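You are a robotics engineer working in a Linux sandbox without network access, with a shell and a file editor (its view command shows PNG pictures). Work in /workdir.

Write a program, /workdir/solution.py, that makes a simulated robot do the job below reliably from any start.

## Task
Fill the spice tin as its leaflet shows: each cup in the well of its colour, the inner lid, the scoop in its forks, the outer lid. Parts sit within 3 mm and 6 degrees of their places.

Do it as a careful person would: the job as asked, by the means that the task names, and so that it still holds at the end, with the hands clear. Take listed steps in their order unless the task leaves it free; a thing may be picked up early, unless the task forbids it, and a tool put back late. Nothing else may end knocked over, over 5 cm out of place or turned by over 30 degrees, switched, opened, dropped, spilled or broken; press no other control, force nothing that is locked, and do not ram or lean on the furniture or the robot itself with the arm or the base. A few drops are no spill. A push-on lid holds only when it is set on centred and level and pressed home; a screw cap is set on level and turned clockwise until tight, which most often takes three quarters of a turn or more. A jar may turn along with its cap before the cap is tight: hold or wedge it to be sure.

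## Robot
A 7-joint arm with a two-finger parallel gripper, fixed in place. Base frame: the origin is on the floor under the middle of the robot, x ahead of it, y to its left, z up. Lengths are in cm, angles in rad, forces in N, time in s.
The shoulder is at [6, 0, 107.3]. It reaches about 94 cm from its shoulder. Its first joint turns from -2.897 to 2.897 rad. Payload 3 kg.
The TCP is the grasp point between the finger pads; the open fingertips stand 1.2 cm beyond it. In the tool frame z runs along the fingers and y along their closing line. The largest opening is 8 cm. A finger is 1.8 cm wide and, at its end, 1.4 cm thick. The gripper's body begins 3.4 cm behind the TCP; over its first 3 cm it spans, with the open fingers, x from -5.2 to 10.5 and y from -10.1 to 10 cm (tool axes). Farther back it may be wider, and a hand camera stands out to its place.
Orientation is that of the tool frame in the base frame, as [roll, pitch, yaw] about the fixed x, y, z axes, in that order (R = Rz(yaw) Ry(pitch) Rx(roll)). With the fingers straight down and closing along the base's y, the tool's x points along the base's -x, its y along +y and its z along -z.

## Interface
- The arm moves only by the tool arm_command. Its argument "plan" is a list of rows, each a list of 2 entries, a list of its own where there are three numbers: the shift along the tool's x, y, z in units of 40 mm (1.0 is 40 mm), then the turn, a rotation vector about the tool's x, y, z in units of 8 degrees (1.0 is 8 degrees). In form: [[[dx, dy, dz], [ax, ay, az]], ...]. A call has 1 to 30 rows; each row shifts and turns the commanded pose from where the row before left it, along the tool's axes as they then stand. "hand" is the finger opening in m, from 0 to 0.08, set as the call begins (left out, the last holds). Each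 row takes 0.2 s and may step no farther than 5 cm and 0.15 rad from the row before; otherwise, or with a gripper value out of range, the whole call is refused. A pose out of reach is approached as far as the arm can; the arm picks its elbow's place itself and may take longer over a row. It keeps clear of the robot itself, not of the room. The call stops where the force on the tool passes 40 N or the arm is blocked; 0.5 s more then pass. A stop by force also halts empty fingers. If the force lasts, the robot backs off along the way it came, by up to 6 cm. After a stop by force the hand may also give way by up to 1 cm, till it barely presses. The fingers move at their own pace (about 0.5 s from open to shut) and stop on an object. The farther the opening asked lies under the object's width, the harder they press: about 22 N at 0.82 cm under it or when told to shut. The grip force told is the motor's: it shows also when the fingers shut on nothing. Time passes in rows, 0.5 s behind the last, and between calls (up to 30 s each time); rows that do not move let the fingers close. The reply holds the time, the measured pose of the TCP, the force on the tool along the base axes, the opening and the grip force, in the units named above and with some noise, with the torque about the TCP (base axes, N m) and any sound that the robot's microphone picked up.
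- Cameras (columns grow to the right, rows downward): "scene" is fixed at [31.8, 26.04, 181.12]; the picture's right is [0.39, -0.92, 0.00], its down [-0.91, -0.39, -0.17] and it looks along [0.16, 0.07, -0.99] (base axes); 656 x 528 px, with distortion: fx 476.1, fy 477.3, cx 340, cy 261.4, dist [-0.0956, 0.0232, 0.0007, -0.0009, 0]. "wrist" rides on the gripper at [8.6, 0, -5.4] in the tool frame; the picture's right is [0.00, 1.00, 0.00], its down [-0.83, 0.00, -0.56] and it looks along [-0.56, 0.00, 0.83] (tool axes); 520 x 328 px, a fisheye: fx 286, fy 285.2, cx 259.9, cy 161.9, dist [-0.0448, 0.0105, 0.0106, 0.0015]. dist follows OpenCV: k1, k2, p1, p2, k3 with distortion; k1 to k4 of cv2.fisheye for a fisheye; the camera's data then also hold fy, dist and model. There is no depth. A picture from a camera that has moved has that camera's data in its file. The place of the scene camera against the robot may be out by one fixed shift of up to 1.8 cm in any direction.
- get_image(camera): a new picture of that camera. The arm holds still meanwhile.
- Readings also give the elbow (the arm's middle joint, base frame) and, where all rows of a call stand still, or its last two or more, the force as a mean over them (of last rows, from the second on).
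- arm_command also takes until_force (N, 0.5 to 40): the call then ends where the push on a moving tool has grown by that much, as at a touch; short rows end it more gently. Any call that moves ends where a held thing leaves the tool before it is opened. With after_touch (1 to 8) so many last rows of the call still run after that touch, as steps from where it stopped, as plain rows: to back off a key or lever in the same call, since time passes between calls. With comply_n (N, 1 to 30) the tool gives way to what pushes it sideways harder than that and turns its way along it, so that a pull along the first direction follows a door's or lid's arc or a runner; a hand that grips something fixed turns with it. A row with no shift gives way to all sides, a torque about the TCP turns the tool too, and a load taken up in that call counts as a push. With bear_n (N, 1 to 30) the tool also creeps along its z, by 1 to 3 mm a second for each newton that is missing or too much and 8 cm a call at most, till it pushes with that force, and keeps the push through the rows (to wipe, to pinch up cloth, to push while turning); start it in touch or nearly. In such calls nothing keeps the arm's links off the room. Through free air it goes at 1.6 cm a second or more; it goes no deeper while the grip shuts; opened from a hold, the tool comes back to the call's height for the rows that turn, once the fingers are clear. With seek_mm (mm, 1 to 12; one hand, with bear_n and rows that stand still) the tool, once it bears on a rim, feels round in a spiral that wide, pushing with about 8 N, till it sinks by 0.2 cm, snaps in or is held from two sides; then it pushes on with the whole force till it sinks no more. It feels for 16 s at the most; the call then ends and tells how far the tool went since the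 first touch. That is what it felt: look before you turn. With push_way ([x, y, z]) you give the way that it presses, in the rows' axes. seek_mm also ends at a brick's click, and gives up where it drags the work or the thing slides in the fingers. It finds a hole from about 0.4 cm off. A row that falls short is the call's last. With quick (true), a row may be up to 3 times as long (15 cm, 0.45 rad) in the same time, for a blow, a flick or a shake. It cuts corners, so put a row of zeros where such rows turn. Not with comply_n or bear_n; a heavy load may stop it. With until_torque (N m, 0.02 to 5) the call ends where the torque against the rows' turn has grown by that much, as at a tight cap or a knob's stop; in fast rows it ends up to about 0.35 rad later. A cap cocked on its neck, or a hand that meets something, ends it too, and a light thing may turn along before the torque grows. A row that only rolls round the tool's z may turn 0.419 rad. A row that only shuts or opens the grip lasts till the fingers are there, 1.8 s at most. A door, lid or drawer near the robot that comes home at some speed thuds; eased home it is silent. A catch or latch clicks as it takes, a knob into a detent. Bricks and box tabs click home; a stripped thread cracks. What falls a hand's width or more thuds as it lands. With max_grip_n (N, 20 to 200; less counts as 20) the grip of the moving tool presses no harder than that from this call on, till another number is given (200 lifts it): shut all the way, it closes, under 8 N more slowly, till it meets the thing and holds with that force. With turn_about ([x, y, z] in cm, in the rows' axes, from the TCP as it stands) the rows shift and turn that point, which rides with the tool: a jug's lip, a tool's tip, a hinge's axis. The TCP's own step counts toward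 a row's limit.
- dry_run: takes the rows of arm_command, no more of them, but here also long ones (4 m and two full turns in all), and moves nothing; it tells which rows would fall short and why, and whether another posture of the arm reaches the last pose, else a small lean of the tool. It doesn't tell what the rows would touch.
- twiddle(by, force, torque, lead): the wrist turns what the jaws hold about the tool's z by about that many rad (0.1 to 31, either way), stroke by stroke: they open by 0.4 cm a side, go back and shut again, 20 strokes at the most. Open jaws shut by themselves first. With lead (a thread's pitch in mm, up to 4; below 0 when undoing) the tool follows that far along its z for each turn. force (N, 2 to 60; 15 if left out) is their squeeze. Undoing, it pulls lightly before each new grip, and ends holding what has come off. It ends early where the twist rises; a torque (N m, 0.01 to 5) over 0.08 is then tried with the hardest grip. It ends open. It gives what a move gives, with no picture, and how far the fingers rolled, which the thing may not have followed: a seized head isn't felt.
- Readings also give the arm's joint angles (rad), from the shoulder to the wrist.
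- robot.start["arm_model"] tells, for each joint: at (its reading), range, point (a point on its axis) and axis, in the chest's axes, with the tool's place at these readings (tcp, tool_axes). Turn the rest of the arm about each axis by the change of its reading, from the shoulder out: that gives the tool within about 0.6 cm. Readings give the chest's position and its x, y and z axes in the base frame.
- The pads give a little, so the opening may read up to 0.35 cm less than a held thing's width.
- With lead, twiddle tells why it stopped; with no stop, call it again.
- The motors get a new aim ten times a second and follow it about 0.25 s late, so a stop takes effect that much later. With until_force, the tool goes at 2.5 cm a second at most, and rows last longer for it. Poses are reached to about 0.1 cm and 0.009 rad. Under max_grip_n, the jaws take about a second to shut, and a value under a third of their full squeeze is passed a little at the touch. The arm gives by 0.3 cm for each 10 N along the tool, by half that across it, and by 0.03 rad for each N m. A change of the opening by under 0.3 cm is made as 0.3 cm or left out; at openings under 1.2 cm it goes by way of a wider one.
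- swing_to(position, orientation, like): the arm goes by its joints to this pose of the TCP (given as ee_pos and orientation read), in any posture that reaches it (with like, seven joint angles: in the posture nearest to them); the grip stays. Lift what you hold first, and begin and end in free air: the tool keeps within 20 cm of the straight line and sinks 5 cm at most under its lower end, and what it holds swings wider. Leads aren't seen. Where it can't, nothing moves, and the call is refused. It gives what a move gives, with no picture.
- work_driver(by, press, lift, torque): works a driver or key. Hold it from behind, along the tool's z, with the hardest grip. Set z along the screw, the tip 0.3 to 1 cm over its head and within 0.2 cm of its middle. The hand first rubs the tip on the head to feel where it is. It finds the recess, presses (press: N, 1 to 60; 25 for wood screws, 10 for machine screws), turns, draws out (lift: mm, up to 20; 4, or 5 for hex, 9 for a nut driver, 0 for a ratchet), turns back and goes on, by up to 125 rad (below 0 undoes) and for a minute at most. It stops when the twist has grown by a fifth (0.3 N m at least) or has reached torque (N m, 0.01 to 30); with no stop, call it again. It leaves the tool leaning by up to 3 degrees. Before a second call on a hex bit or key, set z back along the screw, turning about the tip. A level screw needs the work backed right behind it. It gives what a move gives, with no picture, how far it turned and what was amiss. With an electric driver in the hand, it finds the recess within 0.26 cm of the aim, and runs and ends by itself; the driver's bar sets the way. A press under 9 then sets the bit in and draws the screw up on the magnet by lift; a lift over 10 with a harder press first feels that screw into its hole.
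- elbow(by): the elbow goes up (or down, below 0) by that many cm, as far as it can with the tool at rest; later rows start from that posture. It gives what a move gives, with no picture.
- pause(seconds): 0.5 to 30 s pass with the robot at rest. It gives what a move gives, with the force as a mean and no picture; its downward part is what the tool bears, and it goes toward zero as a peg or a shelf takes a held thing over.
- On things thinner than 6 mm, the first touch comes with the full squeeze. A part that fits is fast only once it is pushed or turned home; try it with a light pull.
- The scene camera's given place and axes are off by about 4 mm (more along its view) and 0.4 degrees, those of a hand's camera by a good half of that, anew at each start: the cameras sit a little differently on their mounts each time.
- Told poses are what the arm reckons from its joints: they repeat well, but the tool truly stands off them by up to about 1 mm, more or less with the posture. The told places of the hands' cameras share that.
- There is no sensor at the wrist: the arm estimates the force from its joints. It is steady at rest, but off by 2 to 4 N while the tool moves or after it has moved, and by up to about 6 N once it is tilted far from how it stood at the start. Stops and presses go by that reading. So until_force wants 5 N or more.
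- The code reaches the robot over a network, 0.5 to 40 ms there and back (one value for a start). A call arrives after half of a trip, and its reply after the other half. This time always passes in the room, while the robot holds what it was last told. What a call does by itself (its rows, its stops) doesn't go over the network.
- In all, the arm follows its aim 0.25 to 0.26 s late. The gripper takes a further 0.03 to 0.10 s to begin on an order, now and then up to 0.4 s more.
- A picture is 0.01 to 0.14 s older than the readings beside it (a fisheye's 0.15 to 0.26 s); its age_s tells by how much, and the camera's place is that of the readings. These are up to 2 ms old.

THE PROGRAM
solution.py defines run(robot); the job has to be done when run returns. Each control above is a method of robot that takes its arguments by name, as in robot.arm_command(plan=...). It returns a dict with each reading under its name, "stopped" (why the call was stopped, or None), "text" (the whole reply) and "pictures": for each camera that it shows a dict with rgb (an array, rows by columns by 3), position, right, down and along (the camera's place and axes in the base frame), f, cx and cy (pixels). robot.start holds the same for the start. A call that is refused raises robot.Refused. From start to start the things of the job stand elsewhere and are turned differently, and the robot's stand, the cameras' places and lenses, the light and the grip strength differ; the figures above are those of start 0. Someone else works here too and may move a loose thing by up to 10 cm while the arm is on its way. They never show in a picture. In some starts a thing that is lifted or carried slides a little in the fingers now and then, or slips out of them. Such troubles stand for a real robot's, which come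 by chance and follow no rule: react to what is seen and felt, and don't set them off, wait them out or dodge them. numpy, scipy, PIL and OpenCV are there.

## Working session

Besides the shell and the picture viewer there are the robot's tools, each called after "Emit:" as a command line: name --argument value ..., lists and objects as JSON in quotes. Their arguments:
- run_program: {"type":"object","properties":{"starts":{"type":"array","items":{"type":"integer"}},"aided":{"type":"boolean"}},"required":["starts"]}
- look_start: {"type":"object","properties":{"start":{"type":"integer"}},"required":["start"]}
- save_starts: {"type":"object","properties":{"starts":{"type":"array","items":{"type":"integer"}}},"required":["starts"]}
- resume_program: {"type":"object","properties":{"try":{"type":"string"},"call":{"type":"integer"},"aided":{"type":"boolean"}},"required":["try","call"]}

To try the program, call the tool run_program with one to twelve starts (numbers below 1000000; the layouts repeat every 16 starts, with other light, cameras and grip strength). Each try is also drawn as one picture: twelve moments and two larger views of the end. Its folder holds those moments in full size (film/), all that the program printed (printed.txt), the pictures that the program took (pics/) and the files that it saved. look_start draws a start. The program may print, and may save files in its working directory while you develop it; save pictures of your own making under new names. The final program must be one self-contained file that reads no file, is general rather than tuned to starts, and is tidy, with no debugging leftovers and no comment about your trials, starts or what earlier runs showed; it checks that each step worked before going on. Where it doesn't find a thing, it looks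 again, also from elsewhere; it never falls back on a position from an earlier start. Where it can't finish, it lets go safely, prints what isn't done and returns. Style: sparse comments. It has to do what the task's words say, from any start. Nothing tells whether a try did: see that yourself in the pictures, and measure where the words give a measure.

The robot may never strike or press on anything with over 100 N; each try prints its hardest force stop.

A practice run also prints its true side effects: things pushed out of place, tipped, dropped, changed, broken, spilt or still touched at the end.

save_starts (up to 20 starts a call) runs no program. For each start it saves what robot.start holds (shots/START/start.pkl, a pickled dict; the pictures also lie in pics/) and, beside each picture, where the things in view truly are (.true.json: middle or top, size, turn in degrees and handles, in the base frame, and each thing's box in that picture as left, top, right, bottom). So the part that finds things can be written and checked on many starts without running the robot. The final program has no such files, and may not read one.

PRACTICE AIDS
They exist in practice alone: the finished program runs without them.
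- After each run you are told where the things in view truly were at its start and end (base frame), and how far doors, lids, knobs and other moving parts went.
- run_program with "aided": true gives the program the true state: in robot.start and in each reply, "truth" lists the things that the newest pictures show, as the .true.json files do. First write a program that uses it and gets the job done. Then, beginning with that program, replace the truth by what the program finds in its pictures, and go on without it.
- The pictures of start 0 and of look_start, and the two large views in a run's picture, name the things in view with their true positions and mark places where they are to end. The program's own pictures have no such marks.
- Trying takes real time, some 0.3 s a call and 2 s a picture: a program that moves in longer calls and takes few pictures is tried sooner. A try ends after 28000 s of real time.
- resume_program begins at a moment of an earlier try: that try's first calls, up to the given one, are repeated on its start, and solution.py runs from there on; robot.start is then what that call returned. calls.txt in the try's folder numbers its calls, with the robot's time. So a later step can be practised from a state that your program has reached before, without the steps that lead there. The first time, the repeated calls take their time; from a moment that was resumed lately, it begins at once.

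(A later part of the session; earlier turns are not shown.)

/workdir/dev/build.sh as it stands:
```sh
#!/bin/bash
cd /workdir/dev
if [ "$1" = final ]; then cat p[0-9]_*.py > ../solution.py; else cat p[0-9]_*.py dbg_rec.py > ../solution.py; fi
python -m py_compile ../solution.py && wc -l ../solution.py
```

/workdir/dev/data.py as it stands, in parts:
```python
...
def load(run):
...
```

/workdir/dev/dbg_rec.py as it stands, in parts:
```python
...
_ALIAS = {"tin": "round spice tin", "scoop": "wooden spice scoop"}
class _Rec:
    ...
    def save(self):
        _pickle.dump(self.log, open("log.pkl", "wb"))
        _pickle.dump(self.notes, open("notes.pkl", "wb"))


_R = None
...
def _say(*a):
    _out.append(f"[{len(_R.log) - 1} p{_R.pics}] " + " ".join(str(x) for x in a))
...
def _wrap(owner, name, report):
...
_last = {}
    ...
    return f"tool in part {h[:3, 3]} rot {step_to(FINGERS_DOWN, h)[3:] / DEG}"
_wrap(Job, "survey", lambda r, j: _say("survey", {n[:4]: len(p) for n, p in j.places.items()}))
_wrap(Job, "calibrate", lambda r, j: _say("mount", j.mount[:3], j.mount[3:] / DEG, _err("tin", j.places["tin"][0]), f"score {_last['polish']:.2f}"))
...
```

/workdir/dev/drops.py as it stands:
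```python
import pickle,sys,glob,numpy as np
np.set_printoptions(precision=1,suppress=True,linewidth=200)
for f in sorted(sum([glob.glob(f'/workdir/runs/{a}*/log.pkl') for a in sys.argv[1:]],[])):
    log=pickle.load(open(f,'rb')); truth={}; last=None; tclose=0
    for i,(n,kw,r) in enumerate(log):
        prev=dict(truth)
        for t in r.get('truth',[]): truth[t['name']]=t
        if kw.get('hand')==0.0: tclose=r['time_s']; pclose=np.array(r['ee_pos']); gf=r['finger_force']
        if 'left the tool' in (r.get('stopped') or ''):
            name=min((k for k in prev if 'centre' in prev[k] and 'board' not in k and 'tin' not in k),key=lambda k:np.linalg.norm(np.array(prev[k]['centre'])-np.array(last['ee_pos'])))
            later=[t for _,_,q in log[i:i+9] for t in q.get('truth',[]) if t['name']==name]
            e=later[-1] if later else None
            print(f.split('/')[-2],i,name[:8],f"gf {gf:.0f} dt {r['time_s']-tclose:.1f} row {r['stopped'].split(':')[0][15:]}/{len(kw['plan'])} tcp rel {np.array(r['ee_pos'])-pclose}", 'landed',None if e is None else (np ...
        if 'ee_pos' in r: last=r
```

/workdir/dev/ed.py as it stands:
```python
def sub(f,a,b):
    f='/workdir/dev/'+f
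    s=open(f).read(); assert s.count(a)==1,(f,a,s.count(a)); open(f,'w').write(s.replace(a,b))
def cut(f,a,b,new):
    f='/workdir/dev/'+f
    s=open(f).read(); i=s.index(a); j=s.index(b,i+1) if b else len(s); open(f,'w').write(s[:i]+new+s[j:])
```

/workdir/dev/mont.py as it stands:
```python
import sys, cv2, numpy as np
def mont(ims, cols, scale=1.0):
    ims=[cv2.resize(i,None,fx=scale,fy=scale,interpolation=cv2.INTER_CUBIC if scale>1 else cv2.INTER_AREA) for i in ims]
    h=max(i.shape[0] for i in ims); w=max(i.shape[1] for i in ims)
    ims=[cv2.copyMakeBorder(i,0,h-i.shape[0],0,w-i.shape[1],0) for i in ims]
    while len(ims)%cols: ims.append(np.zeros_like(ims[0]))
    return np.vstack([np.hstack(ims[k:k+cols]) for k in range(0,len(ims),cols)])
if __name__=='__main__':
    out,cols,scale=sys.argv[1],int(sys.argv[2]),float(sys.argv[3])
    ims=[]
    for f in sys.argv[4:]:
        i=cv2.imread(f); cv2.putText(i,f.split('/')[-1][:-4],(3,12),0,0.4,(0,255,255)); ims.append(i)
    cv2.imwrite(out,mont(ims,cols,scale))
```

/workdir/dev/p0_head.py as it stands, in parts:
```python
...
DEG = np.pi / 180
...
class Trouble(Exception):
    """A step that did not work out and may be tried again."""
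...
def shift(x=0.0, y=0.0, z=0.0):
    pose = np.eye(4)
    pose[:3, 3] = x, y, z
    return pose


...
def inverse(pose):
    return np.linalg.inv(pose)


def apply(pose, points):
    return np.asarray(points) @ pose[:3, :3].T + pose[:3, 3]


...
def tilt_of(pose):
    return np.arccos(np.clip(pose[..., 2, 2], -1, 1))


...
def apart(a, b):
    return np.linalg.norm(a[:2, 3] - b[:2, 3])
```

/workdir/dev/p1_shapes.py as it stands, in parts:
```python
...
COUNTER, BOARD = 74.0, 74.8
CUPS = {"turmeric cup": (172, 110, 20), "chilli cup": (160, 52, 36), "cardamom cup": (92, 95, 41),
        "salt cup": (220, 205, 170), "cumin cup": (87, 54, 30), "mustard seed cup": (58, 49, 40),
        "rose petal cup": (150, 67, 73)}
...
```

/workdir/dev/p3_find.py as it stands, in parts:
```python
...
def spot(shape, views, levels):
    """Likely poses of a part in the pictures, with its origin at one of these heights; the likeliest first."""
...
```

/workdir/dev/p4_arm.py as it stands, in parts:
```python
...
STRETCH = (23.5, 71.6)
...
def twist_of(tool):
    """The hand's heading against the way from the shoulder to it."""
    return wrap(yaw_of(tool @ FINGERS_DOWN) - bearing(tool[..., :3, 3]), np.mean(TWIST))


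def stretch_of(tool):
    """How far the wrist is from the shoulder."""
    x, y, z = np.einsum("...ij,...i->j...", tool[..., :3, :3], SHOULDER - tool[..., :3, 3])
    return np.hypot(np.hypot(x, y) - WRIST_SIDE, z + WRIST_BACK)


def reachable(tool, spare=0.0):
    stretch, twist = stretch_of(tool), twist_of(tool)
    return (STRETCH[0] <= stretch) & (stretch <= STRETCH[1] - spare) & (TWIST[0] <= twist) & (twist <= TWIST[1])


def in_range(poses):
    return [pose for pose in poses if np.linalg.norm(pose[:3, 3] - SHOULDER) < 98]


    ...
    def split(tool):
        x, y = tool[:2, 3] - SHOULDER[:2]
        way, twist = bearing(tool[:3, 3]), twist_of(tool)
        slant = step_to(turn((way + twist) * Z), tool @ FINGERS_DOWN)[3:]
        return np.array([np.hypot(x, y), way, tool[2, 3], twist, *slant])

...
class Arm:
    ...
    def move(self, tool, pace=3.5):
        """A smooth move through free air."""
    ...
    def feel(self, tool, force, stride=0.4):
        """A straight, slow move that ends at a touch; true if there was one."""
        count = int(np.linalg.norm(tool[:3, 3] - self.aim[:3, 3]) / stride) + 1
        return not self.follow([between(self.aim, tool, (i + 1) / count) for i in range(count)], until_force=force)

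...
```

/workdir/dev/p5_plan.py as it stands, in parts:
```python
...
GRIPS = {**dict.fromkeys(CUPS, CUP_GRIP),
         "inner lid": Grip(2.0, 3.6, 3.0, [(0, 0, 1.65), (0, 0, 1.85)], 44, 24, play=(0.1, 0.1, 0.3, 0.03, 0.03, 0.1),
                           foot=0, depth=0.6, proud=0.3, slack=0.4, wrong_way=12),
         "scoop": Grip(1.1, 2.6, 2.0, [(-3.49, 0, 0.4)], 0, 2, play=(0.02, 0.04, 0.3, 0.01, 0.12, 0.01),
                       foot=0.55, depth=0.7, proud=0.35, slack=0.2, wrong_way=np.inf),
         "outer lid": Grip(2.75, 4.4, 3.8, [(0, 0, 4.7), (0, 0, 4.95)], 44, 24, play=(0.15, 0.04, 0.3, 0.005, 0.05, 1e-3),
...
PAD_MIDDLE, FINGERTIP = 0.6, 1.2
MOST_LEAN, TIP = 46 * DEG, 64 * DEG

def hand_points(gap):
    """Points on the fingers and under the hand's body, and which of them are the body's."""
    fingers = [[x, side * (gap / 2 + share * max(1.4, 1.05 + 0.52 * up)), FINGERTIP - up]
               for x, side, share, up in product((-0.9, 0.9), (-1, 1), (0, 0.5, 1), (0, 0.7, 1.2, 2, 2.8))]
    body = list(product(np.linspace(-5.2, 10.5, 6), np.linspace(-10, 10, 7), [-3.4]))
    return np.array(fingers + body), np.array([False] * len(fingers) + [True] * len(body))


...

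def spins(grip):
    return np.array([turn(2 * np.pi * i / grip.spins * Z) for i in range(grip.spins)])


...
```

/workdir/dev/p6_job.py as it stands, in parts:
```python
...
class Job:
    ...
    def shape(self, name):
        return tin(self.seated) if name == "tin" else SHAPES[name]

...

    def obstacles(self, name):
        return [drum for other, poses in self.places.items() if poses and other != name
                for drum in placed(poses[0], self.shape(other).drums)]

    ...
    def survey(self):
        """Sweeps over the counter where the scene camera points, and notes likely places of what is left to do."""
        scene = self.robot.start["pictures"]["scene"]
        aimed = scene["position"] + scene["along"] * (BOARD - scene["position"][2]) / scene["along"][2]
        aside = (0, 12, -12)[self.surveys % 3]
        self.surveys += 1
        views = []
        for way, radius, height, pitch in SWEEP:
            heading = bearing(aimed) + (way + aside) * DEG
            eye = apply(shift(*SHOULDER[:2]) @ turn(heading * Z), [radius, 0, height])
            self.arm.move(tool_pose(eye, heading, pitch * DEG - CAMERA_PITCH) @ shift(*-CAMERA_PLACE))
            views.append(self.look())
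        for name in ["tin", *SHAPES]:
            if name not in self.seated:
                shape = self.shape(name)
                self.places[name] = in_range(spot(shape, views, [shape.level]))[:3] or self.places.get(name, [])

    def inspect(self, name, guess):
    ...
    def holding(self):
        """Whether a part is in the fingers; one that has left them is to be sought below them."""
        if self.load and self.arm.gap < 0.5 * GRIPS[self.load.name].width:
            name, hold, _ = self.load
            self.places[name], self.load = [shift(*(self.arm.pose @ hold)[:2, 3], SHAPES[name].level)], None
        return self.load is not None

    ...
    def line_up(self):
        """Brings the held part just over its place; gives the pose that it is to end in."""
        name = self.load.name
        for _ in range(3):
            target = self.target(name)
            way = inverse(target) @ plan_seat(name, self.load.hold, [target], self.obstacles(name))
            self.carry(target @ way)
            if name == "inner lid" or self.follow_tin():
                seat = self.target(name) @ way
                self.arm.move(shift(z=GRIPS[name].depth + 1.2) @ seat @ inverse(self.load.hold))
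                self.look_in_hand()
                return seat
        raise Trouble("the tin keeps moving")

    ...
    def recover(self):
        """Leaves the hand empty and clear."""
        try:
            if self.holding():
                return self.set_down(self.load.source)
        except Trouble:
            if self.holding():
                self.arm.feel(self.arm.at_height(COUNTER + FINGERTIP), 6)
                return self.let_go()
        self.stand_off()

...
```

Emit:
run_program --starts '[12,13,14,17,18,21]' --aided true

```text
start 12: the program ran to its end; ended at 588 s after 321 calls; force stops 0; side effects: none; picture: runs/018_start12/film.png
truly, at the start (base frame, cm): round spice tin middle [67.9, 42.4, 76.4], turned -163.0 degrees; turmeric cup middle [66.4, 17.0, 76.6], turned -48.0 degrees; chilli cup middle [32.0, 59.4, 76.6], turned 30.0 degrees; cardamom cup middle [78.8, -1.6, 76.6], turned -82.0 degrees; salt cup middle [38.0, 35.4, 76.2], turned -136.0 degrees; cumin cup middle [71.9, 12.6, 76.6], turned -4.0 degrees; mustard seed cup middle [33.7, 48.6, 76.6], turned -10.0 degrees; rose petal cup middle [82.7, 9.6, 76.6], turned -67.0 degrees; inner lid middle [48.9, 67.0, 76.0], turned -44.0 degrees; wooden spice scoop middle [39.4, 54.6, 75.9], turned -45.0 degrees; outer lid middle [88.0, 23.3, 77.7], turned -45.0 degrees; red tiffin tin middle [12.5, 69.4, 76.3], turned -45.0 degrees; tiffin lid middle [23.5, 65.6, 75.4], turned 135.0 degrees
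truly, at the end (base frame, cm): round spice tin middle [67.9, 42.5, 76.4], turned -163.0 degrees; inner lid middle [67.8, 42.6, 79.4], turned -163.0 degrees; wooden spice scoop middle [66.7, 47.2, 79.8], turned -164.0 degrees; outer lid middle [67.8, 42.6, 80.5], turned -29.0 degrees; spice tin leaflet middle [88.1, 60.4, 87.3], turned -45.0 degrees; spice board middle [82.8, 18.1, 74.4], turned -45.0 degrees; spice board middle [42.1, 57.6, 74.7], turned -45.0 degrees
cpu 41.5 pics 91 calls 322

start 13: the program ran to its end; ended at 681 s after 386 calls; force stops 0; side effects: none; picture: runs/018_start13/film.png
truly, at the start (base frame, cm): round spice tin middle [52.1, 31.3, 76.4], turned 130.0 degrees; turmeric cup middle [73.1, 12.3, 76.6], turned -178.0 degrees; chilli cup middle [31.9, 46.7, 76.6], turned -109.0 degrees; cardamom cup middle [74.7, 1.5, 76.6], turned -41.0 degrees; salt cup middle [17.5, 48.8, 76.2], turned -21.0 degrees; cumin cup middle [68.8, 6.6, 76.6], turned -41.0 degrees; mustard seed cup middle [56.6, 53.2, 76.4], turned -41.0 degrees; rose petal cup middle [84.0, 12.6, 76.6], turned 54.0 degrees; inner lid middle [44.9, 63.6, 76.0], turned 50.0 degrees; wooden spice scoop middle [35.9, 51.1, 75.9], turned -45.0 degrees; outer lid middle [78.6, 27.8, 77.7], turned 136.0 degrees; red tiffin tin middle [9.0, 65.8, 76.3], turned -45.0 degrees; tiffin lid middle [19.9, 62.1, 75.4], turned 135.0 degrees; spice board middle [38.5, 54.1, 74.7], turned -45.0 degrees
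truly, at the end (base frame, cm): round spice tin middle [52.1, 31.4, 76.4], turned 130.0 degrees; inner lid middle [52.1, 31.5, 79.4], turned 129.0 degrees; wooden spice scoop middle [55.8, 34.5, 79.8], turned 129.0 degrees; outer lid middle [52.1, 31.5, 80.5], turned 159.0 degrees; spice board middle [38.5, 54.1, 74.7], turned -45.0 degrees; spice board middle [77.0, 16.1, 74.4], turned -41.0 degrees
Another try at the turmeric cup: a move was stopped (stopped in row 5: the held thing left the tool; the commanded pose is now the measured one).
Another try at the inner lid: a move was stopped (stopped in row 8: the held thing left the tool; the commanded pose is now the measured one).
cpu 47.2 pics 108 calls 387

start 14: the program ran to its end; ended at 578 s after 324 calls; force stops 0; side effects: none; picture: runs/018_start14/film.png
truly, at the start (base frame, cm): round spice tin middle [52.1, 41.8, 76.4], turned -137.0 degrees; turmeric cup middle [52.3, 19.1, 76.6], turned 14.0 degrees; chilli cup middle [22.9, 49.9, 76.6], turned -44.0 degrees; cardamom cup middle [63.9, 4.1, 76.3], turned -168.0 degrees; salt cup middle [16.5, 58.3, 76.6], turned 146.0 degrees; cumin cup middle [62.1, 23.8, 76.6], turned -118.0 degrees; mustard seed cup middle [25.5, 41.5, 76.6], turned 103.0 degrees; rose petal cup middle [58.7, 11.8, 76.6], turned -40.0 degrees; inner lid middle [36.8, 64.3, 76.0], turned -44.0 degrees; wooden spice scoop middle [29.0, 55.9, 75.9], turned -44.0 degrees; outer lid middle [76.5, 28.0, 77.7], turned -47.0 degrees
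truly, at the end (base frame, cm): round spice tin middle [52.2, 41.8, 76.4], turned -137.0 degrees; inner lid middle [52.1, 41.9, 79.4], turned -137.0 degrees; wooden spice scoop middle [48.9, 45.4, 79.8], turned -138.0 degrees; outer lid middle [52.1, 41.9, 80.5], turned -19.0 degrees; spice board middle [71.1, 22.9, 74.4], turned -47.0 degrees; spice tin leaflet middle [69.5, 67.3, 87.3], turned -45.0 degrees; spice board middle [31.6, 58.9, 74.7], turned -44.0 degrees
cpu 45.7 pics 93 calls 325

start 17: the program ran to its end; ended at 669 s after 366 calls; force stops 1, the hardest at 51 N; side effects: none; picture: runs/018_start17/film.png
truly, at the start (base frame, cm): round spice tin middle [59.7, 49.6, 76.4], turned -45.0 degrees; turmeric cup middle [54.4, 24.7, 76.3], turned 99.0 degrees; chilli cup middle [22.6, 50.7, 76.4], turned 37.0 degrees; cardamom cup middle [65.4, 14.2, 76.6], turned 106.0 degrees; salt cup middle [20.5, 59.7, 76.6], turned -33.0 degrees; cumin cup middle [74.8, 45.1, 76.3], turned -20.0 degrees; mustard seed cup middle [38.8, 50.0, 76.6], turned -154.0 degrees; rose petal cup middle [70.9, 21.4, 76.6], turned -45.0 degrees; inner lid middle [47.3, 65.7, 76.0], turned 138.0 degrees; wooden spice scoop middle [33.8, 59.1, 75.9], turned -46.0 degrees; outer lid middle [79.8, 30.3, 77.7], turned -45.0 degrees; spice board middle [36.5, 62.1, 74.7], turned -46.0 degrees
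truly, at the end (base frame, cm): round spice tin middle [59.7, 49.6, 76.4], turned -45.0 degrees; inner lid middle [59.6, 49.6, 79.4], turned -46.0 degrees; wooden spice scoop middle [56.2, 46.4, 79.8], turned -47.0 degrees; outer lid middle [59.7, 49.7, 80.5], turned -16.0 degrees; spice tin leaflet middle [76.8, 74.0, 87.3], turned -41.0 degrees; spice board middle [74.6, 25.1, 74.4], turned -45.0 degrees; spice board middle [36.5, 62.1, 74.7], turned -46.0 degrees
Another try at the salt cup: the salt cup has moved.
Another try at the mustard seed cup: a move was stopped (stopped in row 4: the force on the tool passed its limit at 51 N (the readings are from after the stop); the commanded pose is now the measured one).
Another try at the mustard seed cup: a move fell short.
cpu 49.2 pics 104 calls 367

start 18: the program ran to its end; ended at 614 s after 333 calls; force stops 0; side effects: none; picture: runs/018_start18/film.png
truly, at the start (base frame, cm): round spice tin middle [47.0, 35.3, 76.4], turned 98.0 degrees; turmeric cup middle [55.9, 18.7, 76.6], turned 128.0 degrees; chilli cup middle [20.9, 63.1, 76.6], turned 156.0 degrees; cardamom cup middle [68.0, 2.5, 76.6], turned -153.0 degrees; salt cup middle [13.9, 53.0, 76.3], turned -32.0 degrees; cumin cup middle [62.2, 12.7, 76.6], turned -45.0 degrees; mustard seed cup middle [33.1, 43.6, 76.4], turned 134.0 degrees; rose petal cup middle [67.4, 17.9, 76.6], turned -45.0 degrees; inner lid middle [35.5, 71.8, 76.0], turned 138.0 degrees; wooden spice scoop middle [28.8, 58.1, 75.9], turned -45.0 degrees; outer lid middle [76.3, 26.8, 77.7], turned -45.0 degrees; spice board middle [71.1, 21.6, 74.4], turned -45.0 degrees
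truly, at the end (base frame, cm): round spice tin middle [47.1, 35.4, 76.4], turned 98.0 degrees; inner lid middle [47.2, 35.5, 79.4], turned 96.0 degrees; wooden spice scoop middle [51.9, 36.0, 79.8], turned 96.0 degrees; outer lid middle [47.2, 35.5, 80.5], turned -23.0 degrees; spice board middle [71.1, 21.6, 74.4], turned -45.0 degrees; spice board middle [31.5, 61.2, 74.7], turned -45.0 degrees; spice tin leaflet middle [77.9, 61.4, 87.3], turned -32.0 degrees
Another try at the turmeric cup: the turmeric cup has moved.
cpu 46.2 pics 96 calls 334

start 21: the program ran to its end; ended at 645 s after 345 calls; force stops 0; side effects: none; picture: runs/018_start21/film.png
truly, at the start (base frame, cm): round spice tin middle [52.4, 43.7, 76.4], turned 37.0 degrees; turmeric cup middle [57.0, 19.8, 76.6], turned -45.0 degrees; chilli cup middle [11.8, 52.4, 76.6], turned 97.0 degrees; cardamom cup middle [72.4, 8.2, 76.6], turned -138.0 degrees; salt cup middle [34.0, 47.4, 76.6], turned 176.0 degrees; cumin cup middle [57.6, 10.7, 76.6], turned 93.0 degrees; mustard seed cup middle [18.8, 43.1, 76.6], turned 51.0 degrees; rose petal cup middle [47.9, 14.3, 76.3], turned 4.0 degrees; inner lid middle [32.4, 70.4, 76.0], turned -137.0 degrees; wooden spice scoop middle [25.3, 54.6, 75.9], turned -45.0 degrees; outer lid middle [73.5, 25.4, 77.7], turned -45.0 degrees; spice board middle [27.9, 57.6, 74.7], turned -45.0 degrees; tiffin lid middle [9.3, 65.6, 75.4], turned 135.0 degrees; red tiffin tin middle [-1.6, 69.4, 76.3], turned -45.0 degrees
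truly, at the end (base frame, cm): round spice tin middle [52.4, 43.8, 76.4], turned 37.0 degrees; inner lid middle [52.3, 43.8, 79.4], turned 37.0 degrees; wooden spice scoop middle [55.1, 40.0, 79.8], turned 36.0 degrees; outer lid middle [52.3, 43.8, 80.5], turned -10.0 degrees; spice tin leaflet middle [69.6, 65.6, 87.3], turned -48.0 degrees; spice board middle [68.3, 20.2, 74.4], turned -45.0 degrees; spice board middle [27.9, 57.6, 74.7], turned -45.0 degrees
cpu 48.8 pics 98 calls 346
```

```bash
cd /workdir/dev && cat > check.py <<'E'
import pickle,sys,glob,numpy as np
W=["turmeric","chilli","cardamom","salt","cumin","mustard seed","rose petal"]
for f in sorted(sum([glob.glob(f'/workdir/runs/{a}*/log.pkl') for a in sys.argv[1:]],[])):
    log=pickle.load(open(f,'rb')); truth={}; rel={}; maxF=0
    for n,kw,r in log:
        now={t['name']:t for t in r.get('truth',[])}
        truth.update(now)
        if 'ft_force' in r: maxF=max(maxF,np.linalg.norm(r['ft_force']))
        tin=truth.get('round spice tin')
        for k,t in now.items():
            if tin and 'centre' in t:
                a=np.radians(tin['yaw']); d=np.array(t['centre'])-tin['centre']
                rel[k]=(np.array([d[0]*np.cos(a)+d[1]*np.sin(a),-d[0]*np.sin(a)+d[1]*np.cos(a),t['centre'][2]]),t['tilt'],(t['yaw']-tin['yaw']+180)%360-180)
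    out=[]
    for i,w in enumerate(W):
        p,tl,_=rel[w+' cup']; a=np.radians(60*(i-1)); want=np.array([5.785*np.cos(a),5.785*np.sin(a)])*(i>0)
        out.append((np.linalg.norm(p[:2]-want),abs(p[2]-76.2),tl))
    s=f"{f.split('/')[-2]:16s} cups worst xy {max(o[0] for o in out):.2f} z {max(o[1] for o in out):.1f} tilt {max(o[2] for o in out)}"
    for k,want in [('inner lid',(0,0,79.4)),('wooden spice scoop',(0,-4.7,79.8)),('outer lid',(0,0,80.5))]:
        if k in rel:
            p,tl,y=rel[k]; s+=f" | {k[:5]} {np.round(p-want,2)} t{tl}"+(f" y{y}" if k!='outer lid' else '')
    print(s,f"maxF {maxF:.0f}")
E
python check.py 015 016 017
```

```text
Traceback (most recent call last):
  File "/workdir/dev/check.py", line 13, in <module>
    rel[k]=(np.array([d[0]*np.cos(a)+d[1]*np.sin(a),-d[0]*np.sin(a)+d[1]*np.cos(a),t['centre'][2]]),t['tilt'],(t['yaw']-tin['yaw']+180)%360-180)
                                                                                                    ~^^^^^^^^
KeyError: 'tilt'
```

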